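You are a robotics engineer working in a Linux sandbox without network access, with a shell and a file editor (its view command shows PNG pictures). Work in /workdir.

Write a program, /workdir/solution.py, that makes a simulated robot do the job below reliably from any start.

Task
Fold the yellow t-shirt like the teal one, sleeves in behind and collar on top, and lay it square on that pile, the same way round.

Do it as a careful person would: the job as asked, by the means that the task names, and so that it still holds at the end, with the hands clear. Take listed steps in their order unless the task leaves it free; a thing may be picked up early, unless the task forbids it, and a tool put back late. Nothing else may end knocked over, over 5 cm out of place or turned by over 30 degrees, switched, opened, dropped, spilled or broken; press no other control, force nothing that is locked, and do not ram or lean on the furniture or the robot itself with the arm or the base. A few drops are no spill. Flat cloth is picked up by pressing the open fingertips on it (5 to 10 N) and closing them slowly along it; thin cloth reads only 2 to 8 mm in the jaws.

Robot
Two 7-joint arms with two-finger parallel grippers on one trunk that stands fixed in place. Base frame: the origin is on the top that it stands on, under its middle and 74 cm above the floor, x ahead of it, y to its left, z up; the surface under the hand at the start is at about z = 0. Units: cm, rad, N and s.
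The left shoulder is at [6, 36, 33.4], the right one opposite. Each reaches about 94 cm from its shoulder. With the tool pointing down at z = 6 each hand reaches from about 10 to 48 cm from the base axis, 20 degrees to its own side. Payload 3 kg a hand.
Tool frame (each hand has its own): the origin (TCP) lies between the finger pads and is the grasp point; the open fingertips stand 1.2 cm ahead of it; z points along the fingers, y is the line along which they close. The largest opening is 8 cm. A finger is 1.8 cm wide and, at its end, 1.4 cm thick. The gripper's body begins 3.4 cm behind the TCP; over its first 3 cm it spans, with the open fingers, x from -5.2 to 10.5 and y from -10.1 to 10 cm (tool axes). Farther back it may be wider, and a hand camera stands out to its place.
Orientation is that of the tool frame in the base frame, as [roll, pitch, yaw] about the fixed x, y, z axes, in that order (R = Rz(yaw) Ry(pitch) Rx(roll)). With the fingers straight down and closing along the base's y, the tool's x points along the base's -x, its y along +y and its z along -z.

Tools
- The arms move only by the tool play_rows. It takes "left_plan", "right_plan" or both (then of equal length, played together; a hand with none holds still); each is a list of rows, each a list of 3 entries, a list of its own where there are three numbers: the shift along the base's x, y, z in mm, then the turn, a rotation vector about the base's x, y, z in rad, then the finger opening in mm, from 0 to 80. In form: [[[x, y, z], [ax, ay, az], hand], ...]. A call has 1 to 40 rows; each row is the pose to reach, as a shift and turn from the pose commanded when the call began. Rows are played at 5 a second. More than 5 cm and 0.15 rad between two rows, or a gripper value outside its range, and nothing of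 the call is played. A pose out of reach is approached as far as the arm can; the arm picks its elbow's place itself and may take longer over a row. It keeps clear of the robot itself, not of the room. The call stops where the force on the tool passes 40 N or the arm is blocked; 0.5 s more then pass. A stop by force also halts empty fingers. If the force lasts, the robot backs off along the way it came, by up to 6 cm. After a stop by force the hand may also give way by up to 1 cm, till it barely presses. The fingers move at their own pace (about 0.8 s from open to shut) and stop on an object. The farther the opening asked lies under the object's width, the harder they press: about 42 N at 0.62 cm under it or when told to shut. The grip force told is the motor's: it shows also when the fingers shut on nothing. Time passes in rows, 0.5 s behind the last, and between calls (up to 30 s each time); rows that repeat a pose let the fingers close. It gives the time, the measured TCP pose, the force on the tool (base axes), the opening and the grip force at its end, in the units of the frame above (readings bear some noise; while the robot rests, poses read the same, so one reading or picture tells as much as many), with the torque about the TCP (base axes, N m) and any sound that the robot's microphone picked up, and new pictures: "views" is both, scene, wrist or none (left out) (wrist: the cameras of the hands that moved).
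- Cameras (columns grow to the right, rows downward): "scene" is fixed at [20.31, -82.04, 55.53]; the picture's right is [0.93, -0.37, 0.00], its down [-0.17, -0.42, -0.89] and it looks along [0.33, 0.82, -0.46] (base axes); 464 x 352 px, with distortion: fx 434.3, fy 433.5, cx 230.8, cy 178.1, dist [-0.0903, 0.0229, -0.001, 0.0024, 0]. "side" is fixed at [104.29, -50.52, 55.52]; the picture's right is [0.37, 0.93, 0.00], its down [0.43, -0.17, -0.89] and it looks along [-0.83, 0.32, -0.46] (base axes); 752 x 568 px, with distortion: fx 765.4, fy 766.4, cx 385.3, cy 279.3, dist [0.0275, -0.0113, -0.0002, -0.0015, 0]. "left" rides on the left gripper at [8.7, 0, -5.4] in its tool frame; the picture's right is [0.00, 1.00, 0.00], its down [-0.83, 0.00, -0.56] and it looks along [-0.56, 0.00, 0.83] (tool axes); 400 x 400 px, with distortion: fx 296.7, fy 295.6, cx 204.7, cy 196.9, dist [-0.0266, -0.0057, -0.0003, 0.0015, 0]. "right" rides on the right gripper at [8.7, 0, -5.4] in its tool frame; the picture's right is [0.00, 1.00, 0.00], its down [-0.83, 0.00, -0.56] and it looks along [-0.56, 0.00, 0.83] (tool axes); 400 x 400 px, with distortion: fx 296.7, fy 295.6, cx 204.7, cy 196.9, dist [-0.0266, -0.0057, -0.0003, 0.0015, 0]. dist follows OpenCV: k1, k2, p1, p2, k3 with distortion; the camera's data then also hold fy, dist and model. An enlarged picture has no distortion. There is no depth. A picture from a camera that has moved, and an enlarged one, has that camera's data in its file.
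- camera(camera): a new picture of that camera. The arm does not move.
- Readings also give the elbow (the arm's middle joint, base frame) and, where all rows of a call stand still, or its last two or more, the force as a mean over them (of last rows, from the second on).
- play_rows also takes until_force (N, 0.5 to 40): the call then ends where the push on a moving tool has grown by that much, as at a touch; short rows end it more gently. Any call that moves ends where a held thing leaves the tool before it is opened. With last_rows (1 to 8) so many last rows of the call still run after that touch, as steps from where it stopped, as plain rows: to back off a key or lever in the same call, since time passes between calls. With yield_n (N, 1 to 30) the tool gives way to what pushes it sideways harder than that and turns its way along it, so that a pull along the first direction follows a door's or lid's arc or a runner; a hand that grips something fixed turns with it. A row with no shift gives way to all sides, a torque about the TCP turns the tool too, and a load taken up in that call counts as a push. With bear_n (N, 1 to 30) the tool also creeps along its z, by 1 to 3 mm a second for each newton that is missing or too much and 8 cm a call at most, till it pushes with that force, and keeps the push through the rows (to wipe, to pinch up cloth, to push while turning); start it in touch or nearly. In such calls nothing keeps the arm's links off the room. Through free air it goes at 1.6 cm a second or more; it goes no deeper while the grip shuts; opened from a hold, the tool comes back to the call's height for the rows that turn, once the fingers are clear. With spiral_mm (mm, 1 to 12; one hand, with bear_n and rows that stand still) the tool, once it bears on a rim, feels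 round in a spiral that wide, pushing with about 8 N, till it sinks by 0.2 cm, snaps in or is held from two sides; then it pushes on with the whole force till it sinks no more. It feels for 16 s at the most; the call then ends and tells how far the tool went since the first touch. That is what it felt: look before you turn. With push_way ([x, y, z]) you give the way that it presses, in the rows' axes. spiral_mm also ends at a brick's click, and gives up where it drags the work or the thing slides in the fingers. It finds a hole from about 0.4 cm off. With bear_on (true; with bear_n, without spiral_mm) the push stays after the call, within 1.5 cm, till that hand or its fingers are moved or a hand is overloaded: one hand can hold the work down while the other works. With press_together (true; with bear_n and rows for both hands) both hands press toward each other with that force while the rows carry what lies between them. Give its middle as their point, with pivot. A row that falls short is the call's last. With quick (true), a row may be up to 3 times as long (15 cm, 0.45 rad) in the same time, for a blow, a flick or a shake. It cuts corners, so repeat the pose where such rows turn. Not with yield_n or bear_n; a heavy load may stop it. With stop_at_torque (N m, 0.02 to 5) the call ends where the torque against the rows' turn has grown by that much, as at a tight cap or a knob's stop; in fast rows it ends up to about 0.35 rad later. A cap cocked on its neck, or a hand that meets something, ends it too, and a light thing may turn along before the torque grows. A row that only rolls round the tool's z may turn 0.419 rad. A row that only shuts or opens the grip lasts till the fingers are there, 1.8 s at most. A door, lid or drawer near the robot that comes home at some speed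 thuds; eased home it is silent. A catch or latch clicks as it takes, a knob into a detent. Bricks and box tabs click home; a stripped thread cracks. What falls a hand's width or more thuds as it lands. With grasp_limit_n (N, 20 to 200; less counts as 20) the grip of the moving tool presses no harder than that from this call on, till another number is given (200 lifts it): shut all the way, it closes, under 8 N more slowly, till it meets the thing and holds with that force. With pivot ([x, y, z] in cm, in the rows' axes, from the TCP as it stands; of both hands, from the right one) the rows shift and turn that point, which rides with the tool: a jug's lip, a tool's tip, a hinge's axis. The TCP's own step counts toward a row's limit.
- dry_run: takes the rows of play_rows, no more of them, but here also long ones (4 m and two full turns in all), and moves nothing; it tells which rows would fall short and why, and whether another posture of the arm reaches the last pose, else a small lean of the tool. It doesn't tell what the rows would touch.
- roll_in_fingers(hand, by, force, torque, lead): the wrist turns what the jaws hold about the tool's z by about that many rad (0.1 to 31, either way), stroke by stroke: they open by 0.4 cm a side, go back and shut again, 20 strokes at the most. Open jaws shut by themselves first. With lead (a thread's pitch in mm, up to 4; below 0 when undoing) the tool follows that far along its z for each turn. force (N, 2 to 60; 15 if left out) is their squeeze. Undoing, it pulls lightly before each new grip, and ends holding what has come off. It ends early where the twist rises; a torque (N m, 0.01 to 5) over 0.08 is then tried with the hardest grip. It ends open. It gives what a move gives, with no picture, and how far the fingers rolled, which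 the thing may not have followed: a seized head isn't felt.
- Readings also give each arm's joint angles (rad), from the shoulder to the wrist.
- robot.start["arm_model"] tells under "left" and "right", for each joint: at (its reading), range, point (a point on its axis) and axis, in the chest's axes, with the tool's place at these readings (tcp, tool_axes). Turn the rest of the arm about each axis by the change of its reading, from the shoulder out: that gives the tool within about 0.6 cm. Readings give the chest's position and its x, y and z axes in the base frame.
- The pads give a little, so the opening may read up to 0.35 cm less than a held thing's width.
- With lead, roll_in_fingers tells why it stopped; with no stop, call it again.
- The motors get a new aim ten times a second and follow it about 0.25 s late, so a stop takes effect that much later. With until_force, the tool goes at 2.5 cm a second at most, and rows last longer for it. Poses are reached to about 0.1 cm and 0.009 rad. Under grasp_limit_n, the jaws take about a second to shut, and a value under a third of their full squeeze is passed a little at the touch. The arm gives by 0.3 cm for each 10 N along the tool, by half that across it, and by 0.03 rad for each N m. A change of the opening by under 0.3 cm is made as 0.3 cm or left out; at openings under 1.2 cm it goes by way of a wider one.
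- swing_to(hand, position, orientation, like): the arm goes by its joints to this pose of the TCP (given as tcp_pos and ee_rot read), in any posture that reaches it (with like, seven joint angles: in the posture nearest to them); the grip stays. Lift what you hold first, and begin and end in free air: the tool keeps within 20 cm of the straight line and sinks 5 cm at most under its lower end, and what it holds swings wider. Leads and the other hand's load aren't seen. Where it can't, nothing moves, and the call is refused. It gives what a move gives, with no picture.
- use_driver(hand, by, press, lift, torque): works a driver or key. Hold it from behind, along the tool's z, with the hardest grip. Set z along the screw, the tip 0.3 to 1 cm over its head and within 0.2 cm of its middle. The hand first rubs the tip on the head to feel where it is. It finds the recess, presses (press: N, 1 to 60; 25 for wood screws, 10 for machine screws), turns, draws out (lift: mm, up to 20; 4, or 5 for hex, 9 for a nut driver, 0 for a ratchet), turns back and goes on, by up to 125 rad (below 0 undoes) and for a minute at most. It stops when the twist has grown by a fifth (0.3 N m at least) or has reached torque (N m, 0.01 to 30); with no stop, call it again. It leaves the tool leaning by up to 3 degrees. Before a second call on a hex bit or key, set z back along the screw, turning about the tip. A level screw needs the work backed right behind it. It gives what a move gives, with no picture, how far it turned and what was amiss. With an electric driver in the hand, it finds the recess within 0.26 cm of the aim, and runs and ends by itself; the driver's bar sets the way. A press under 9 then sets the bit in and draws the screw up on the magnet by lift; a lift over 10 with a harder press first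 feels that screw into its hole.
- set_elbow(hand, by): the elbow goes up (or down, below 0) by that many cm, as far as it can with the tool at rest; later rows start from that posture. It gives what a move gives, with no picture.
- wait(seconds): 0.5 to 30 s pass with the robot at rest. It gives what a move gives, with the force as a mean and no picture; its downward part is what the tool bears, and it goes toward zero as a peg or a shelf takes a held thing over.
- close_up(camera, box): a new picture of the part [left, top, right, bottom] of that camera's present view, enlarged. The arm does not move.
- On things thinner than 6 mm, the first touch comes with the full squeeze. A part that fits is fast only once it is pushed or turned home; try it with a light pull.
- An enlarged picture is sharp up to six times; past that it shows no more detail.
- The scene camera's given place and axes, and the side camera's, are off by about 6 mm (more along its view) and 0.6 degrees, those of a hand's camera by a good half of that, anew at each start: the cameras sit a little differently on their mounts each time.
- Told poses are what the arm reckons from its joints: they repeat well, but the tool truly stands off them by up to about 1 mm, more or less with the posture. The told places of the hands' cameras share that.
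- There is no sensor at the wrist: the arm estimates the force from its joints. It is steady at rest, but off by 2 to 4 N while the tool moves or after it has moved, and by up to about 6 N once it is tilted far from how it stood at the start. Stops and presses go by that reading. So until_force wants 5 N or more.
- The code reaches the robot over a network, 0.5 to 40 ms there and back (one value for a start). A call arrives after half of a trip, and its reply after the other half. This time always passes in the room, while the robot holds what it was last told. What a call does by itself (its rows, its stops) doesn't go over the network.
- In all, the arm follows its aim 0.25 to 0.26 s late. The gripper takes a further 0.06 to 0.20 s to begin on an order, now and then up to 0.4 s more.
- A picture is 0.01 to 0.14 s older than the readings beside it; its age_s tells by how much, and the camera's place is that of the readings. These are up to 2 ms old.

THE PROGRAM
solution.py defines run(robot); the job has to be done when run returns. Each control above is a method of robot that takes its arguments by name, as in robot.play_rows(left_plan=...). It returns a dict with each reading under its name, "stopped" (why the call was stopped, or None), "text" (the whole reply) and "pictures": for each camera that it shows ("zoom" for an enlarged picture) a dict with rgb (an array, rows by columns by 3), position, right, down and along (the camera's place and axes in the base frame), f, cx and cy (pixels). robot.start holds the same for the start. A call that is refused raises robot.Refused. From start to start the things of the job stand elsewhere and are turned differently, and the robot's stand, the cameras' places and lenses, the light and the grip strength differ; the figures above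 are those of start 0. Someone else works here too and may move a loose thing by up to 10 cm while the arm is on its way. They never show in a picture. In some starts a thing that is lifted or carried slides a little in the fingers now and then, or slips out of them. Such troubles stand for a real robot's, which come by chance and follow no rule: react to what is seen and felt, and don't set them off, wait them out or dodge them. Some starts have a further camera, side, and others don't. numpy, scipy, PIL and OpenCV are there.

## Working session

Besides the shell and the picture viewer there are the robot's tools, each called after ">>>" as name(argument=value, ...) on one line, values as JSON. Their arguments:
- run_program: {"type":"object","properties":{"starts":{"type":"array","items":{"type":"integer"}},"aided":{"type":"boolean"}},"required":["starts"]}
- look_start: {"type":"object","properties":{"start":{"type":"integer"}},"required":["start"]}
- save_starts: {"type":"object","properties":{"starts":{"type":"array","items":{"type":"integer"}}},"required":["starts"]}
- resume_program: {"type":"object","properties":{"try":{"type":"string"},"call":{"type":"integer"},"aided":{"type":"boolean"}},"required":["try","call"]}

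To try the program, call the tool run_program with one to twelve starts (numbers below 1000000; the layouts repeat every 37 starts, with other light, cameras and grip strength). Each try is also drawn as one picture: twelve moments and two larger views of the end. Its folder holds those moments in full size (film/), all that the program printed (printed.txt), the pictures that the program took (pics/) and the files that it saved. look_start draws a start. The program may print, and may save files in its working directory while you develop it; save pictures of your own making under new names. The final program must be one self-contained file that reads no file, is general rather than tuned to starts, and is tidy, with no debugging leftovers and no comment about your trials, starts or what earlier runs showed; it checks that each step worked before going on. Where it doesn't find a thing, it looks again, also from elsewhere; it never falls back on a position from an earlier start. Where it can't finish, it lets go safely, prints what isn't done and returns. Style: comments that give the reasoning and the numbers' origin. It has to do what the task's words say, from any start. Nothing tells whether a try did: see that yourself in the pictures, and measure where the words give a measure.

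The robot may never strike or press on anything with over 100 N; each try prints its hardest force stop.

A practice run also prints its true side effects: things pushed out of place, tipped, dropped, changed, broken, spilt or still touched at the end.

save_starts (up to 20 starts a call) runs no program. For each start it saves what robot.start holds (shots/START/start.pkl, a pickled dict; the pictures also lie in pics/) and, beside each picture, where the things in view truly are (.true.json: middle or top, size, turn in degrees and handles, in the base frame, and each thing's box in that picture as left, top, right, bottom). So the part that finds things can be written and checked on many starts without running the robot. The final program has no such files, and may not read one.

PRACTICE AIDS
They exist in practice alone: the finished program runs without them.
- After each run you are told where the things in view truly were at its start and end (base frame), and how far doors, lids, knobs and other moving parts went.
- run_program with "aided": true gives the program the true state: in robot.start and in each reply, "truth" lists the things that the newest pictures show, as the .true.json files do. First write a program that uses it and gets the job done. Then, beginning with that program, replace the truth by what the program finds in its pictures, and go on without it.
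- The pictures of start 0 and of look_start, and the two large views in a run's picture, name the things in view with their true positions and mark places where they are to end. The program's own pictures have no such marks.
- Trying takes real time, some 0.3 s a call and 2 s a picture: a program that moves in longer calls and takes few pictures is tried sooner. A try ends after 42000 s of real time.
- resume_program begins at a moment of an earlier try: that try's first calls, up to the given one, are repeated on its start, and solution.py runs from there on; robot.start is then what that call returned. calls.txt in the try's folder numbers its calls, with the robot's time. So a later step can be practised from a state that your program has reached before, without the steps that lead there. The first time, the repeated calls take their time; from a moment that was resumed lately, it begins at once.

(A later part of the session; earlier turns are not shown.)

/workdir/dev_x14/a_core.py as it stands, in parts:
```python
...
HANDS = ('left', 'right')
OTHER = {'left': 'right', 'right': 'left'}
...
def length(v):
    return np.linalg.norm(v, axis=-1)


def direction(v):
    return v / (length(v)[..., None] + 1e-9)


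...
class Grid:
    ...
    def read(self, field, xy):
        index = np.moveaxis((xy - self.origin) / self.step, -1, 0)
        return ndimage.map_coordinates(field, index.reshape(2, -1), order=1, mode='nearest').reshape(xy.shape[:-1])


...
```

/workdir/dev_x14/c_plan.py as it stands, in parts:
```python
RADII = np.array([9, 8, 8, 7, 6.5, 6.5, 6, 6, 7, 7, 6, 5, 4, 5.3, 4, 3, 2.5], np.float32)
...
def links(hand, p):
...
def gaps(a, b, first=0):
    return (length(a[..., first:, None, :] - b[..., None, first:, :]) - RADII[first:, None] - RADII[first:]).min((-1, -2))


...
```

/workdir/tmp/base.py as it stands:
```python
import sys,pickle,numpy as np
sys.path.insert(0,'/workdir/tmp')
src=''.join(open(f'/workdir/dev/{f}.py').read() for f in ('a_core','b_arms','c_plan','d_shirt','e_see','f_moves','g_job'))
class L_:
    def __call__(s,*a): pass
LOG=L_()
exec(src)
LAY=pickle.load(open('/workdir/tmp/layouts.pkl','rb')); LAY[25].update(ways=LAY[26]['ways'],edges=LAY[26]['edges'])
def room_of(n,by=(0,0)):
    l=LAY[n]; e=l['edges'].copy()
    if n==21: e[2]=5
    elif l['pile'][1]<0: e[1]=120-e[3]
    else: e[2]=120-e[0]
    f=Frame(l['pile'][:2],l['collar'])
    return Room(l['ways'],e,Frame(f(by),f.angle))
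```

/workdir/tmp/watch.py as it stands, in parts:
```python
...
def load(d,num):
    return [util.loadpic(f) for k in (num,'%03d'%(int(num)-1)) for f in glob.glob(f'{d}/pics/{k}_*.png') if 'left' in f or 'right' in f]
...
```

>>> run_program(starts=[41,43,47,50,51,54,55,56,57,59,60,67], aided=true)

```text
start 41: the program ran to its end; ended at 100 s after 231 calls; force stops 0; side effects: none; picture: runs/028_start41/film.png
truly, at the start (base frame, cm): yellow t-shirt middle [37.7, -17.4, 2.8], its own corners (two of the hem, then the upper outer ends) [[32.4, -21.1, 0.2], [40.9, -24.4, 0.2], [44.9, -23.8, 0.1], [28.6, -15.6, 0.1]], the middle of its top edge [45.6, -11.0, 0.2], 21% lying open; folded teal t-shirt middle [26.1, -46.5, 3.1], turned -44.0 degrees; folded white t-shirt middle [25.8, -46.4, 1.0], turned -47.0 degrees
truly, at the end (base frame, cm): yellow t-shirt middle [37.7, -17.4, 2.8], its own corners (two of the hem, then the upper outer ends) [[32.4, -21.1, 0.2], [40.9, -24.4, 0.2], [44.9, -23.8, 0.1], [28.6, -15.6, 0.1]], the middle of its top edge [45.6, -11.0, 0.2], 21% lying open

start 43: the program ran to its end; ended at 99 s after 240 calls; force stops 0; side effects: none; picture: runs/028_start43/film.png
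truly, at the start (base frame, cm): yellow t-shirt middle [32.5, 49.1, 2.8], its own corners (two of the hem, then the upper outer ends) [[36.4, 43.9, 0.2], [39.4, 52.6, 0.2], [38.6, 56.6, 0.1], [31.0, 39.9, 0.1]], the middle of its top edge [25.8, 56.8, 0.2], 20% lying open; folded teal t-shirt middle [58.5, 31.6, 3.1], turned 48.0 degrees; folded white t-shirt middle [58.2, 31.2, 1.0], turned 45.0 degrees
truly, at the end (base frame, cm): yellow t-shirt middle [32.5, 49.1, 2.8], its own corners (two of the hem, then the upper outer ends) [[36.4, 43.9, 0.2], [39.4, 52.6, 0.2], [38.6, 56.6, 0.1], [31.0, 39.9, 0.1]], the middle of its top edge [25.8, 56.8, 0.2], 20% lying open

start 47: the program ran to its end; ended at 88 s after 242 calls; force stops 0; side effects: none; picture: runs/028_start47/film.png
truly, at the start (base frame, cm): yellow t-shirt middle [36.5, 50.5, 2.8], its own corners (two of the hem, then the upper outer ends) [[37.0, 44.0, 0.2], [44.2, 49.7, 0.2], [45.7, 53.5, 0.1], [30.3, 43.5, 0.1]], the middle of its top edge [35.0, 60.5, 0.2], 20% lying open; folded teal t-shirt middle [52.2, 26.6, 3.1], turned 55.0 degrees; folded white t-shirt middle [51.6, 25.9, 1.0], turned 53.0 degrees
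truly, at the end (base frame, cm): yellow t-shirt middle [36.5, 50.5, 2.8], its own corners (two of the hem, then the upper outer ends) [[37.0, 44.0, 0.2], [44.2, 49.7, 0.2], [45.7, 53.5, 0.1], [30.3, 43.5, 0.1]], the middle of its top edge [35.0, 60.5, 0.2], 20% lying open; folded teal t-shirt middle [52.2, 26.6, 3.1], turned 55.0 degrees; folded white t-shirt middle [51.6, 25.9, 1.0], turned 53.0 degrees

start 50: the program ran to its end; ended at 91 s after 257 calls; force stops 0; side effects: none; picture: runs/028_start50/film.png
truly, at the start (base frame, cm): yellow t-shirt middle [30.2, 34.6, 2.8], its own corners (two of the hem, then the upper outer ends) [[33.5, 29.0, 0.2], [37.5, 37.3, 0.2], [37.1, 41.3, 0.1], [27.7, 25.6, 0.1]], the middle of its top edge [24.4, 42.9, 0.2], 21% lying open; folded teal t-shirt middle [45.7, 11.0, 3.1], turned 49.0 degrees; folded white t-shirt middle [45.3, 10.6, 1.0], turned 47.0 degrees
truly, at the end (base frame, cm): yellow t-shirt middle [30.2, 34.6, 2.8], its own corners (two of the hem, then the upper outer ends) [[33.5, 29.0, 0.2], [37.5, 37.3, 0.2], [37.1, 41.3, 0.1], [27.7, 25.6, 0.1]], the middle of its top edge [24.4, 42.9, 0.2], 21% lying open; folded teal t-shirt middle [45.7, 11.0, 3.1], turned 49.0 degrees; folded white t-shirt middle [45.3, 10.6, 1.0], turned 47.0 degrees

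start 51: the program ran to its end; ended at 91 s after 230 calls; force stops 0; side effects: none; picture: runs/028_start51/film.png
truly, at the start (base frame, cm): yellow t-shirt middle [44.5, -19.6, 2.8], its own corners (two of the hem, then the upper outer ends) [[38.1, -21.2, 0.2], [44.9, -27.4, 0.2], [48.9, -28.2, 0.1], [36.6, -14.6, 0.1]], the middle of its top edge [54.2, -16.5, 0.2], 20% lying open; folded teal t-shirt middle [28.8, -48.5, 3.1], turned -42.0 degrees; folded white t-shirt middle [28.5, -48.2, 1.0], turned -45.0 degrees
truly, at the end (base frame, cm): yellow t-shirt middle [44.5, -19.6, 2.8], its own corners (two of the hem, then the upper outer ends) [[38.1, -21.2, 0.2], [44.9, -27.4, 0.2], [48.9, -28.2, 0.1], [36.6, -14.6, 0.1]], the middle of its top edge [54.2, -16.5, 0.2], 20% lying open; folded teal t-shirt middle [28.8, -48.5, 3.1], turned -42.0 degrees

start 54: the program ran to its end; ended at 102 s after 224 calls; force stops 0; side effects: none; picture: runs/028_start54/film.png
truly, at the start (base frame, cm): yellow t-shirt middle [42.2, -18.7, 2.8], its own corners (two of the hem, then the upper outer ends) [[36.7, -22.2, 0.2], [45.1, -25.9, 0.2], [49.1, -25.4, 0.1], [33.1, -16.5, 0.1]], the middle of its top edge [50.3, -12.6, 0.2], 21% lying open; folded teal t-shirt middle [25.7, -44.5, 3.1], turned -42.0 degrees; folded white t-shirt middle [25.4, -44.3, 1.0], turned -45.0 degrees
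truly, at the end (base frame, cm): yellow t-shirt middle [42.2, -18.7, 2.8], its own corners (two of the hem, then the upper outer ends) [[36.7, -22.2, 0.2], [45.1, -25.9, 0.2], [49.1, -25.4, 0.1], [33.1, -16.5, 0.1]], the middle of its top edge [50.3, -12.6, 0.2], 21% lying open

start 55: the program ran to its end; ended at 108 s after 194 calls; force stops 0; side effects: none; picture: runs/028_start55/film.png
truly, at the start (base frame, cm): yellow t-shirt middle [39.7, -16.6, 2.8], its own corners (two of the hem, then the upper outer ends) [[33.2, -17.7, 0.2], [39.5, -24.3, 0.2], [43.4, -25.5, 0.1], [32.2, -11.0, 0.1]], the middle of its top edge [49.6, -14.2, 0.2], 20% lying open; folded teal t-shirt middle [25.7, -44.0, 3.1], turned -43.0 degrees; folded white t-shirt middle [25.3, -43.8, 1.0], turned -45.0 degrees
truly, at the end (base frame, cm): yellow t-shirt middle [39.7, -16.6, 2.8], its own corners (two of the hem, then the upper outer ends) [[33.2, -17.7, 0.2], [39.5, -24.3, 0.2], [43.4, -25.5, 0.1], [32.2, -11.0, 0.1]], the middle of its top edge [49.6, -14.2, 0.2], 20% lying open

start 56: the program ran to its end; ended at 107 s after 223 calls; force stops 0; side effects: none; picture: runs/028_start56/film.png
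truly, at the start (base frame, cm): yellow t-shirt middle [45.4, -22.0, 2.8], its own corners (two of the hem, then the upper outer ends) [[38.9, -23.0, 0.2], [45.1, -29.8, 0.2], [49.0, -31.0, 0.1], [38.0, -16.4, 0.1]], the middle of its top edge [55.3, -19.7, 0.2], 21% lying open; folded teal t-shirt middle [27.0, -46.5, 3.1], turned -45.0 degrees; folded white t-shirt middle [26.7, -46.4, 1.0], turned -47.0 degrees
truly, at the end (base frame, cm): yellow t-shirt middle [45.4, -22.0, 2.8], its own corners (two of the hem, then the upper outer ends) [[38.9, -23.0, 0.2], [45.1, -29.8, 0.2], [49.0, -31.0, 0.1], [38.0, -16.4, 0.1]], the middle of its top edge [55.3, -19.7, 0.2], 21% lying open

start 57: the program ran to its end; ended at 111 s after 208 calls; force stops 0; side effects: none; picture: runs/028_start57/film.png
truly, at the start (base frame, cm): yellow t-shirt middle [50.2, -25.8, 2.8], its own corners (two of the hem, then the upper outer ends) [[43.8, -27.1, 0.2], [50.4, -33.5, 0.2], [54.4, -34.5, 0.1], [42.5, -20.5, 0.1]], the middle of its top edge [60.0, -22.9, 0.2], 20% lying open; folded teal t-shirt middle [25.9, -45.5, 3.1], turned -45.0 degrees; folded white t-shirt middle [25.6, -45.4, 1.0], turned -48.0 degrees
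truly, at the end (base frame, cm): yellow t-shirt middle [50.2, -25.8, 2.8], its own corners (two of the hem, then the upper outer ends) [[43.8, -27.1, 0.2], [50.4, -33.5, 0.2], [54.4, -34.5, 0.1], [42.5, -20.5, 0.1]], the middle of its top edge [60.0, -22.9, 0.2], 20% lying open

start 59: the program ran to its end; ended at 111 s after 208 calls; force stops 0; side effects: none; picture: runs/028_start59/film.png
truly, at the start (base frame, cm): yellow t-shirt middle [46.7, -26.9, 2.8], its own corners (two of the hem, then the upper outer ends) [[42.3, -31.9, 0.2], [51.5, -33.0, 0.2], [55.2, -31.4, 0.1], [37.3, -27.4, 0.1]], the middle of its top edge [52.8, -18.8, 0.2], 21% lying open; folded teal t-shirt middle [26.9, -45.7, 3.1], turned -43.0 degrees; folded white t-shirt middle [26.5, -45.6, 1.0], turned -46.0 degrees
truly, at the end (base frame, cm): yellow t-shirt middle [46.7, -26.9, 2.8], its own corners (two of the hem, then the upper outer ends) [[42.3, -31.9, 0.2], [51.5, -33.0, 0.2], [55.2, -31.4, 0.1], [37.3, -27.4, 0.1]], the middle of its top edge [52.8, -18.8, 0.2], 21% lying open

start 60: the program ran to its end; ended at 94 s after 200 calls; force stops 0; side effects: none; picture: runs/028_start60/film.png
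truly, at the start (base frame, cm): yellow t-shirt middle [33.4, 34.7, 2.8], its own corners (two of the hem, then the upper outer ends) [[36.4, 28.9, 0.2], [40.8, 37.0, 0.2], [40.7, 41.0, 0.1], [30.4, 25.9, 0.1]], the middle of its top edge [28.0, 43.4, 0.2], 20% lying open; folded teal t-shirt middle [49.2, 17.6, 3.1], turned 52.0 degrees; folded white t-shirt middle [48.7, 17.1, 1.0], turned 49.0 degrees
truly, at the end (base frame, cm): yellow t-shirt middle [33.4, 34.7, 2.8], its own corners (two of the hem, then the upper outer ends) [[36.4, 28.9, 0.2], [40.8, 37.0, 0.2], [40.7, 41.0, 0.1], [30.4, 25.9, 0.1]], the middle of its top edge [28.0, 43.4, 0.2], 20% lying open; folded teal t-shirt middle [49.2, 17.6, 3.1], turned 52.0 degrees; folded white t-shirt middle [48.7, 17.1, 1.0], turned 49.0 degrees

start 67: the program ran to its end; ended at 93 s after 233 calls; force stops 0; side effects: none; picture: runs/028_start67/film.png
truly, at the start (base frame, cm): yellow t-shirt middle [39.8, -28.3, 2.8], its own corners (two of the hem, then the upper outer ends) [[35.6, -33.3, 0.2], [44.8, -34.3, 0.2], [48.5, -32.6, 0.1], [30.5, -29.0, 0.1]], the middle of its top edge [45.7, -20.0, 0.2], 21% lying open; folded teal t-shirt middle [24.3, -51.0, 3.1], turned -47.0 degrees; folded white t-shirt middle [24.1, -51.0, 1.0], turned -50.0 degrees
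truly, at the end (base frame, cm): yellow t-shirt middle [39.8, -28.3, 2.8], its own corners (two of the hem, then the upper outer ends) [[35.6, -33.3, 0.2], [44.8, -34.3, 0.2], [48.5, -32.6, 0.1], [30.5, -29.0, 0.1]], the middle of its top edge [45.7, -20.0, 0.2], 21% lying open
```

```bash
cd /workdir; cat > tmp/cal1.py <<'EOF'
exec(open('/workdir/tmp/base.py').read())
import glob,collections
D=[x for f in sorted(glob.glob('/workdir/runs/028_*/cal.pkl')) for x in pickle.load(open(f,'rb'))]
print(len(D)); print(D[3][1][:900])
R=[]
cnt=collections.Counter()
for steps,text,q in D:
    ms=sorted((int(r),h,why) for h,r,why in re.findall(r'(left|right) hand would fall short: row (\d+)[^(]*\(row \d+: ([^;]*)',text))
    row,h,why=ms[0] if ms else (len(steps)+1,'','none')
    cnt[why,row>8]+=1
    R.append((steps,row-1,h,why,q))
print(cnt)
pickle.dump(R,open('/workdir/tmp/cal.pkl','wb'))
g=[]
for steps,k,h,why,q in R:
    if 'other arm' in why and k>8:
        p=steps[k]; a,b=links('left',p[0])[0],links('right',p[1])[0]
        d=length(a[:,None]-b[None])-RADII[:,None]-RADII
        i,j=np.unravel_index(d.argmin(),d.shape)
        g.append((d.min(),i,j,length(p[0,:2]-p[1,:2])))
g=np.array(g); print(np.percentile(g[:,0],[1,5,25,50,75,90,95,99]).round(1))
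c=collections.defaultdict(list)
for d,i,j,s in g: c[tuple(sorted((int(i),int(j))))].append(d)
for k,v in sorted(c.items(),key=lambda kv:-len(kv[1]))[:14]: print(k,len(v),np.percentile(v,[5,50,95]).round(1))
EOF
python tmp/cal1.py; python - <<'EOF'
import pickle
s=pickle.load(open('/workdir/shots/0/start.pkl','rb')) if __import__('os').path.exists('/workdir/shots/0/start.pkl') else pickle.load(open('/workdir/shots/100/start.pkl','rb'))
print(s['arm_model']['left'])
EOF
```

```text
2184
right hand would fall short: row 16 (row 16: the arm would meet the other arm; short by 0.4 cm and 0.0 rad; no clear posture reaches the last pose from here; it does with the tool turned by [0.506, 0.122, -0.07] rad about the base axes)
Counter({('none', True): 1555, ('the arm would meet the other arm', True): 230, ('the arm is stretched', True): 209, ("the arm would meet the robot's body", False): 78, ('the arm would meet the other arm', False): 58, ("the arm would meet the robot's body", True): 19, ('the arm is stretched', False): 14, ('joint 2, 4 at its end (1 is at the shoulder)', False): 7, ('joint 4 at its end (1 is at the shoulder)', False): 4, ('joint 7 at its end (1 is at the shoulder)', False): 4, ('joint 2, 4 at its end (1 is at the shoulder)', True): 2, ('joint 6 at its end (1 is at the shoulder)', True): 2, ('joint 1 at its end (1 is at the shoulder)', True): 1, ('joint 4 at its end (1 is at the shoulder)', True): 1})
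[-6.  -4.3 -2.8 -1.9  2.6  4.4  4.9  7. ]
(9, 10) 84 [-4.5  1.9  5.7]
(10, 10) 72 [-3.1 -2.5  2.1]
(8, 10) 25 [-3.6  1.7  4.4]
(12, 14) 21 [-6.4 -1.7  4.7]
(13, 13) 18 [-3.1 -2.8  4.6]
(13, 14) 4 [-3.2  0.5  5.3]
(12, 13) 2 [-4.3 -0.   4.2]
(0, 12) 1 [2.1 2.1 2.1]
(8, 9) 1 [-6.5 -6.5 -6.5]
(1, 14) 1 [-1.4 -1.4 -1.4]
{'at': [0.62832, 0.05306, 0.09983, 1.971, -0.00524, 1.11841, 0.73077], 'range': [[-2.86234, 2.86234], [-1.72788, 1.72788], [-2.86234, 2.86234], [0.10472, 3.03687], [-2.86234, 2.86234], [-0.57596, 3.12414], [-3.64774, 2.07694]], 'point': [[6.0, 36.0, 0.0], [6.0, 36.0, 0.0], [7.35, 35.02, 31.56], [13.5, 29.53, 31.12], [41.94, 4.12, 21.74], [41.94, 4.12, 21.74], [48.49, -1.75, 11.03]], 'axis': [[0.0, 0.0, -1.0], [0.5877, 0.8091, 0.0], [-0.0429, 0.0311, -0.9986], [0.6653, 0.7466, -0.0053], [-0.6697, 0.5999, 0.4376], [0.667, 0.745, -0.0005], [0.0007, 0.0001, 1.0]], 'slides': [False, False, False, False, False, False, False], 'tcp': [48.49, -1.75, 1.03], 'tool_axes': [[-1.0, -0.0005, 0.0007], [-0.0005, 1.0, -0.0001], [-0.0007, -0.0001, -1.0]]}
```

```bash
cd /workdir && cat > tmp/cal2.py <<'EOF'
exec(open('/workdir/tmp/base.py').read())
import glob
R=pickle.load(open('/workdir/tmp/cal.pkl','rb'))
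D=[x for f in sorted(glob.glob('/workdir/runs/028_*/cal.pkl')) for x in pickle.load(open(f,'rb'))]
import collections
print(collections.Counter(re.sub(r'[\d.-]+','#',t)[:110] for _,t,_ in D).most_common(8))
g=[];n=[]
for steps,k,h,why,q in R:
    now=steps[0]-(steps[1]-steps[0])
    L={x:links(x,steps[:,i])[0] for i,x in enumerate(HANDS)}; N={x:links(x,now[i])[0] for i,x in enumerate(HANDS)}
    if 'other arm' in why:
        g.append((gaps(L[h][k],N[OTHER[h]]),gaps(L['left'][k],L['right'][k]),gaps(L[h][k],L[OTHER[h]][-1]),k,h=='left'))
    if why=='none': n.append((min(gaps(L[x],N[OTHER[x]][None]).min() for x in HANDS),gaps(L['left'],L['right']).min()))
g=np.array(g); n=np.array(n)
for i in range(3): print('fail',i,np.percentile(g[:,i],[1,5,25,50,75,90,95,99]).round(1))
for i in range(2): print('pass',i,np.percentile(n[:,i],[1,5,25,50,75,90,95,99]).round(1))
print(g[:,4].mean()); print(g[::10].round(1))
EOF
python tmp/cal2.py
```

```text
[('every row is in reach', 1555), ('left hand would fall short: row # (row #: the arm would meet the other arm; short by # cm and # rad; another p', 144), ('right hand would fall short: row # (row #: the arm would meet the other arm; short by # cm and # rad; another ', 52), ('left hand would fall short: row #, #, #, #, #, #, #, #, #, #, #, #, #, #, #, #, #, #, #, #, #, #, #, #, #, #, ', 49), ('right hand would fall short: row #, #, #, #, #, #, #, #, #, #, #, #, #, #, #, #, #, #, #, #, #, #, #, #, #, #,', 33), ('left hand would fall short: row # (row #: the arm would meet the other arm; short by # cm and # rad; no clear ', 25), ('right hand would fall short: row # (row #: the arm would meet the other arm; short by # cm and # rad; no clear', 12), ('left hand would fall short: row #, # (row #: the arm would meet the other arm; short by #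 cm and # rad; anothe', 12)]
fail 0 [-3.3 -0.7  5.3  9.8 15.4 19.4 21.9 24.6]
fail 1 [-5.3 -4.1 -2.8 -0.1  3.   4.6  5.   7.8]
fail 2 [-10.2  -8.6  -6.2  -4.3  -2.    0.3   1.1   2.8]
pass 0 [-7.9 -5.1  0.4  3.9  7.2 10.2 11.8 14.7]
pass 1 [-11.8 -10.9  -9.1  -6.7  -4.1  -2.9  -2.   -1.3]
0.7395833333333334
[[ 0.7 -3.7 -7.3 15.   0. ]
 [ 2.4  4.8  1.2 26.   1. ]
 [-1.9 -2.5 -7.6 25.   1. ]
 [16.7  1.9 -1.1 28.   1. ]
 [10.   0.4 -3.2 29.   1. ]
 [ 4.  -2.6 -3.3 35.   0. ]
 [13.6 -1.  -8.9 14.   1. ]
 [16.   4.6 -2.6 10.   1. ]
 [15.4 -2.8 -6.8 27.   1. ]
 [ 4.6  1.2 -4.4 17.   1. ]
 [ 1.9 -2.5 -7.6 25.   1. ]
 [11.6 -3.1 -4.7 34.   1. ]
 [11.4  1.8 -3.4 17.   1. ]
 [-0.  -0.4 -1.1  3.   1. ]
 [ 9.7 -1.  -7.7 18.   1. ]
 [ 0.9  0.5 -2.6 19.   1. ]
 [23.7 -3.3 -7.2 27.   0. ]
 [-2.3 -0.1  2.8  1.   1. ]
 [ 9.3  1.2 -3.1 20.   1. ]
 [ 8.5  4.4 -0.6 13.   1. ]
 [19.1 -2.  -2.7 36.   1. ]
 [ 4.5 -4.3 -5.1 33.   0. ]
 [11.9  1.9 -3.1  4.   1. ]
 [15.   2.7 -2.3 21.   1. ]
 [ 5.5 -2.2 -8.8 21.   0. ]
 [ 5.8  2.8 -2.  26.   1. ]
 [ 6.9 -3.3 -4.4 34.   0. ]
 [ 2.5 -2.6 -7.4 26.   1. ]
 [-1.4 -1.4 -4.9 21.   0. ]]
```

```bash
cd /workdir && cat > tmp/cal3.py <<'EOF'
exec(open('/workdir/tmp/base.py').read())
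import glob,collections
R=pickle.load(open('/workdir/tmp/cal.pkl','rb'))
D=[x for f in sorted(glob.glob('/workdir/runs/028_*/cal.pkl')) for x in pickle.load(open(f,'rb'))]
k=0
for (steps,row,h,why,q),(_,text,_) in zip(R,D):
    if 'other arm' in why and row>8:
        k+=1
        if k%12==0:
            p=steps[row]; print(p[0,:6].round(1),p[1,:6].round(1),'gap',length(p[0,:2]-p[1,:2]).round(1),'|',text[:230].replace('\n',' // '))
# plain cases: no twist/lean
t=collections.defaultdict(list)
for steps,row,h,why,q in R:
    if row>8 and (why=='none' or 'other' in why):
        p=steps[-1]; u=direction(p[1,:2]-p[0,:2]); conv=p[0,4:6]@u-p[1,4:6]@u
        t[round(float(conv)/0.3)*0.3].append(0 if why=='none' else length(steps[row][0,:2]-steps[row][1,:2]))
for c,v in sorted(t.items()): v=np.array(v); print(round(c,1),len(v),'fail',(v>0).mean().round(2),np.percentile(v[v>0],[10,50,90]).round(1) if (v>0).any() else '')
EOF
python tmp/cal3.py
```

```text
[51.5  5.8 14.  -0.6 -0.1  0.1] [70.4 -8.4 14.   2.   0.   0. ] gap 23.6 | left hand would fall short: row 16 (row 16: the arm would meet the other arm; short by 0.4 cm and 0.0 rad; another posture of the arm reaches the last pose)
[ 30.9 -20.8   2.   -0.9   0.1  -0.1] [ 42.6 -35.6   2.    2.2   0.1  -0.1] gap 18.8 | left hand would fall short: row 22 (row 22: the arm would meet the other arm; short by 0.3 cm and 0.0 rad; another posture of the arm reaches the last pose)
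[41.7 33.3 14.  -1.4 -0.   0.3] [37.8 23.2 14.   1.2  0.1  0.1] gap 10.8 | right hand would fall short: row 32 (row 32: the arm would meet the other arm; short by 0.4 cm and 0.0 rad; another posture of the arm reaches the last pose)
[ 41.5 -23.8   2.   -1.5  -0.    0.3] [ 56.2 -47.1   2.    2.6   0.    0. ] gap 27.6 | left hand would fall short: row 11, 24, 25, 26, 27, 28, 29, 30, 31, 32, 33, 34, 35, 36, 37, 38, 39 (row 11: the arm would meet the other arm; short by 0.3 cm and 0.0 rad; no clear posture reaches the last pose from here)
[ 33.5 -13.7   2.   -0.9  -0.2   0.2] [ 50.7 -35.3   2.    1.7   0.    0. ] gap 27.6 | left hand would fall short: row 11 (row 11: the arm would meet the other arm; short by 0.4 cm and 0.0 rad; another posture of the arm reaches the last pose)
[51.6 32.7 14.  -0.8  0.  -0. ] [62.4 21.4 14.   2.3  0.2 -0.2] gap 15.6 | right hand would fall short: row 26, 27, 28, 29, 30, 31, 32, 33, 34, 35, 36, 37, 38, 39 (row 26: the arm would meet the other arm; short by 0.5 cm and 0.0 rad; no clear posture reaches the last pose from here; it does with the too
[28.6 13.8  2.  -0.5 -0.3  0.2] [46.6  2.7  2.   2.6 -0.3  0.2] gap 21.2 | left hand would fall short: row 19 (row 19: the arm would meet the other arm; short by 0.4 cm and 0.0 rad; another posture of the arm reaches the last pose)
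[50.7 11.7 28.  -1.7  0.   0.3] [ 47.1 -10.8  28.    1.4  -0.   -0.3] gap 22.8 | left hand would fall short: row 17 (row 17: the arm would meet the other arm; short by 0.4 cm and 0.0 rad; no clear posture reaches the last pose from here; it does with the tool turned by [-0.262, 0.035, 0.0] rad about the base a
[ 22.3 -13.3   2.   -0.1   0.   -0. ] [ 37.8 -15.2   2.    3.    0.3  -0. ] gap 15.6 | right hand would fall short: row 26 (row 26: the arm would meet the other arm; short by 0.4 cm and 0.0 rad; no clear posture reaches the last pose from here; it does with the tool turned by [-0.035, -0.262, 0.0] rad about the base
[37.  -9.1 28.   0.1  0.3  0. ] [57.3 -7.7 28.   3.2  0.   0. ] gap 20.4 | left hand would fall short: row 20 (row 20: the arm would meet the other arm; short by 0.3 cm and 0.0 rad; no clear posture reaches the last pose from here; it does with the tool turned by [0.192, -0.175, 0.052] rad about the base
[50.5 43.1 14.  -2.4  0.3  0. ] [40.5 34.6 14.   0.7  0.1  0.1] gap 13.2 | right hand would fall short: row 29 (row 29: the arm would meet the other arm; short by 0.4 cm and 0.0 rad; another posture of the arm reaches the last pose)
[36.9  6.4  7.   0.  -0.3 -0. ] [57.9 -4.4  7.   2.7  0.1 -0.1] gap 23.6 | left hand would fall short: row 16 (row 16: the arm would meet the other arm; short by 0.4 cm and 0.0 rad; another posture of the arm reaches the last pose)
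[40.7 -0.9 14.  -1.4  0.2 -0.2] [44.7 -6.3 14.   2.2  0.   0. ] gap 6.8 | left hand would fall short: row 37 (row 37: the arm would meet the other arm; short by 0.4 cm and 0.0 rad; another posture of the arm reaches the last pose)
[46.9 -6.9  2.  -1.  -0.1  0.1] [ 56.5 -21.2   2.    2.7   0.3  -0.1] gap 17.2 | right hand would fall short: row 24 (row 24: the arm would meet the other arm; short by 0.4 cm and 0.0 rad; another posture of the arm reaches the last pose)
[25.5  6.8  2.  -0.7  0.  -0. ] [40.   3.9  2.   2.9 -0.3  0.1] gap 14.8 | left hand would fall short: row 27 (row 27: the arm would meet the other arm; short by 0.3 cm and 0.0 rad; another posture of the arm reaches the last pose)
[33.3 12.5  2.  -1.7  0.   0.1] [30.6 -2.9  2.   1.4 -0.  -0.1] gap 15.6 | left hand would fall short: row 26 (row 26: the arm would meet the other arm; short by 0.4 cm and 0.0 rad; another posture of the arm reaches the last pose)
[ 22.1 -13.6   2.    0.3  -0.3  -0.1] [ 48.6 -17.7   2.    2.5   0.1  -0.1] gap 26.8 | left hand would fall short: row 12 (row 12: the arm would meet the other arm; short by 0.3 cm and 0.0 rad; another posture of the arm reaches the last pose)
[41.5 12.2  7.  -2.7  0.3  0.1] [22.1  3.9  7.   0.9 -0.2 -0.2] gap 21.2 | left hand would fall short: row 19 (row 19: the arm would meet the other arm; short by 0.4 cm and 0.0 rad; no clear posture reaches the last pose from here; it does with the tool turned by [-0.175, -0.489, -0.105] rad about the ba
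[40.4  3.9 28.  -3.  -0.3 -0. ] [34.3 -0.7 28.   0.6  0.   0. ] gap 7.6 | right hand would fall short: row 36 (row 36: the arm would meet the other arm; short by 0.4 cm and 0.0 rad; another posture of the arm reaches the last pose)
-0.9 11 fail 0.09 [25.2 25.2 25.2]
-0.6 108 fail 0.18 [18.6 21.2 24.4]
-0.3 371 fail 0.18 [13.5 15.6 26.8]
0.0 725 fail 0.14 [ 6.8 10.8 21.2]
0.3 452 fail 0.08 [ 7.4 13.6 17.2]
0.6 116 fail 0.04 [7.  8.4 9.4]
0.9 1 fail 0.0 
```

```bash
cd /workdir && wc -l dev/*.py && cat build.sh && cat dev/a_core.py dev/log.py
```

```text
   135 dev/a_core.py
    75 dev/air.py
   127 dev/b_arms.py
    46 dev/base0.py
   166 dev/c_plan.py
   234 dev/d_shirt.py
    26 dev/dry.py
   194 dev/e_see.py
   217 dev/f_moves.py
   371 dev/g_job.py
    27 dev/log.py
    66 dev/x10.py
    19 dev/x11.py
    32 dev/x12.py
    90 dev/x13.py
    53 dev/x14.py
    43 dev/x15.py
    62 dev/x2.py
    27 dev/x3.py
   209 dev/x4.py
   189 dev/x5.py
   334 dev/x6.py
    18 dev/x7.py
    40 dev/x7a.py
    43 dev/x8.py
    20 dev/x9.py
  2863 total
#!/bin/sh
cd /workdir; cat dev/a_core.py dev/log.py dev/b_arms.py dev/c_plan.py dev/d_shirt.py dev/e_see.py dev/f_moves.py dev/g_job.py > solution.py
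for f in "$@"; do cat dev/$f.py >> solution.py; done
import collections
import itertools
import re

import cv2
import numpy as np
from scipy import ndimage, optimize
from scipy.spatial.transform import Rotation

HANDS = ('left', 'right')
OTHER = {'left': 'right', 'right': 'left'}
SIDE = {'left': 1, 'right': -1}
BASE = {'left': np.array([6.0, 36.0]), 'right': np.array([6.0, -36.0])}
CAMERA_AT = np.array([8.7, 0.0, -5.4])
CAMERA_SLANT = 0.594
TABLE_TINT = np.array([0.78, 1, 0.78])


def unit(angle):
    return np.stack([np.cos(angle), np.sin(angle)], -1)


def bearing(v):
    return np.arctan2(v[..., 1], v[..., 0])


def wrap(angle):
    return (angle + np.pi) % (2 * np.pi) - np.pi


def length(v):
    return np.linalg.norm(v, axis=-1)


def direction(v):
    return v / (length(v)[..., None] + 1e-9)


def project(pic, points):
    d = points - np.asarray(pic['position'])
    depth = d @ np.asarray(pic['along'])
    ahead = depth > 1
    depth = np.where(ahead, depth, 1)
    x, y = d @ np.asarray(pic['right']) / depth, d @ np.asarray(pic['down']) / depth
    r2 = x * x + y * y
    k1, k2, p1, p2, k3 = pic.get('dist', np.zeros(5))
    radial = 1 + r2 * (k1 + r2 * (k2 + r2 * k3))
    u = pic['f'] * (x * radial + 2 * p1 * x * y + p2 * (r2 + 2 * x * x)) + pic['cx']
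    v = pic.get('fy', pic['f']) * (y * radial + p1 * (r2 + 2 * y * y) + 2 * p2 * x * y) + pic['cy']
    good = ahead & (r2 < 1.5)
    return np.where(good, u, -99).astype(np.float32), np.where(good, v, -99).astype(np.float32)


def hsv(rgb):
    return cv2.split(cv2.cvtColor(cv2.GaussianBlur(rgb, (0, 0), 0.8).astype(np.float32) / 255, cv2.COLOR_RGB2HSV))


def is_yellow(rgb):
    h, s, v = hsv(rgb)
    return (h > 33) & (h < 66) & (s > 0.48) & (v > 0.08)


def is_teal(rgb):
    h, s, v = hsv(rgb)
    return (h > 164) & (h < 200) & (s > 0.33) & (v > 0.12)


def is_table(rgb):
    h, s, v = hsv(rgb)
    return (h > 62) & (h < 152) & (s > 0.1) & (s < 0.5) & (v > 0.1)


def balanced(pic, gains):
    return dict(pic, rgb=(pic['rgb'] * gains).round().astype(np.uint8))


def colour_gains(pic, table_points):
    u, v = project(pic, table_points)
    seen = (np.minimum(u, v) > 0) & (u < pic['rgb'].shape[1]) & (v < pic['rgb'].shape[0])
    samples, gains = pic['rgb'][v[seen].astype(int), u[seen].astype(int)], np.ones(3)
    for _ in range(2):
        if len(samples) > 40:
            gains = TABLE_TINT / np.median((samples + 1.0) / (samples[:, 1:2] + 1.0), axis=0)
            gains /= gains.max()
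        samples = pic['rgb'][is_table(balanced(pic, gains)['rgb'])]
    return gains


class Grid:
    def __init__(self, centre, half, step):
        self.step = step
        self.origin = np.asarray(centre[:2], float) - half
        self.n = int(2 * half / step)
        self.xy = self.origin + step * np.moveaxis(np.indices((self.n, self.n)), 0, -1)

    def sample(self, pic, image, z, outside=0):
        u, v = project(pic, np.dstack([self.xy, np.full((self.n, self.n), z)]))
        return cv2.remap(image.astype(np.float32), u, v, cv2.INTER_LINEAR, borderValue=outside)

    def read(self, field, xy):
        index = np.moveaxis((xy - self.origin) / self.step, -1, 0)
        return ndimage.map_coordinates(field, index.reshape(2, -1), order=1, mode='nearest').reshape(xy.shape[:-1])


def largest(mask):
    labels, count = ndimage.label(mask)
    if not count:
        return mask
    return labels == 1 + np.argmax(np.bincount(labels.ravel())[1:])


def find_table(pics):
    grid = Grid((25, 0), 95, 1.0)
    score = np.zeros((grid.n, grid.n))
    for pic in pics:
        rgb = pic['rgb']
        top = is_table(rgb) | is_yellow(rgb) | is_teal(rgb)
        h, s, v = hsv(rgb)
        vote = np.where(top, 1.0, np.where((s > 0.1) & (h < 45), -1.0, -0.3))
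        score += grid.sample(pic, vote, 0.0)
    score = np.clip(score, -1, 1)
    seen = score != 0
    xy, score = grid.xy[seen], score[seen]
    best = (-np.inf,)
    for angle in np.radians(np.arange(0, 90)):
        ways = unit(angle + np.arange(4) * np.pi / 2)
        along = np.rint(xy @ ways.T).astype(int)
        edges = np.full(4, 30)
        for k in list(range(4)) * 3:
            inside = (np.delete(along, k, 1) <= np.delete(edges, k)).all(1)
            gain = np.cumsum(np.bincount(along[inside, k].clip(0), score[inside]))
            edges[k] = np.argmax(gain)
        if gain.max() > best[0]:
            best = (gain.max(), ways, edges.astype(float))
    return best[1], best[2]


import os, time, json
class Log:
    def __init__(s): s.f=open('log.txt','a'); s.t0=time.time(); s.n=0
    def __call__(s,*a): print(*[np.round(x,2).tolist() if isinstance(x,(np.ndarray,float,np.floating)) else x for x in a],file=s.f,flush=True)
    def call(s,arms,last,count,opt):
        l=arms.reading; s.n+=1
        o=[f"m{s.n} t={l['time_s']:.1f} real={time.time()-s.t0:.0f} rows={count}"]
        for h,p in last.items():
            e=length(arms.now(h)[:3]-p[:3])
            o.append(f"{h[0]}:{np.round(arms.now(h)[:6],1).tolist()} F{l[h+'_force']} w{l[h+'_width']}"+(f' ERR{e:.1f}' if e>0.6 else '')+f" e{length(links(h,arms.now(h))[0][5]-l[h+'_elbow']):.0f} q{np.round(l.get(h+'_joint angles',[0]),1).tolist()}".replace(', ',','))
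        s(*o,opt or '', l['stopped'] or '')
        for line in l['text'].split('\n'):
            if line and not any(line.startswith(k) for k in ('time_s','left_','right_','chest','left joints','right joints','stopped','stops so far')): s('     |',line[:300])
    def truth(s,rep,tag=''):
        s(tag,'PICS',sorted(f[:3] for f in os.listdir('pics'))[-1] if os.path.isdir('pics') else '')
        for t in rep.get('truth',[]):
            if 'yellow' in t['name']: s(tag,'TRUTH',t['own_corners'],'neck',t['neck'],'open',t['lies_open'],'top',t['top_z'],'corners',t['corners'])
            elif 'teal' in t['name'] or 'white' in t['name']: s(tag,'TEAL' if 'teal' in t['name'] else 'TEALW',t['centre'],t.get('yaw'))
    def shot(s,arms,tag,*cameras):
        for c in cameras:
            try: rep=arms.robot.camera(camera=c)
            except arms.robot.Refused: pass
        s.truth(rep,tag)
LOG=Log()
START=int(os.getcwd().split('start')[-1].split('_')[0]) if 'start' in os.getcwd() else -1
```

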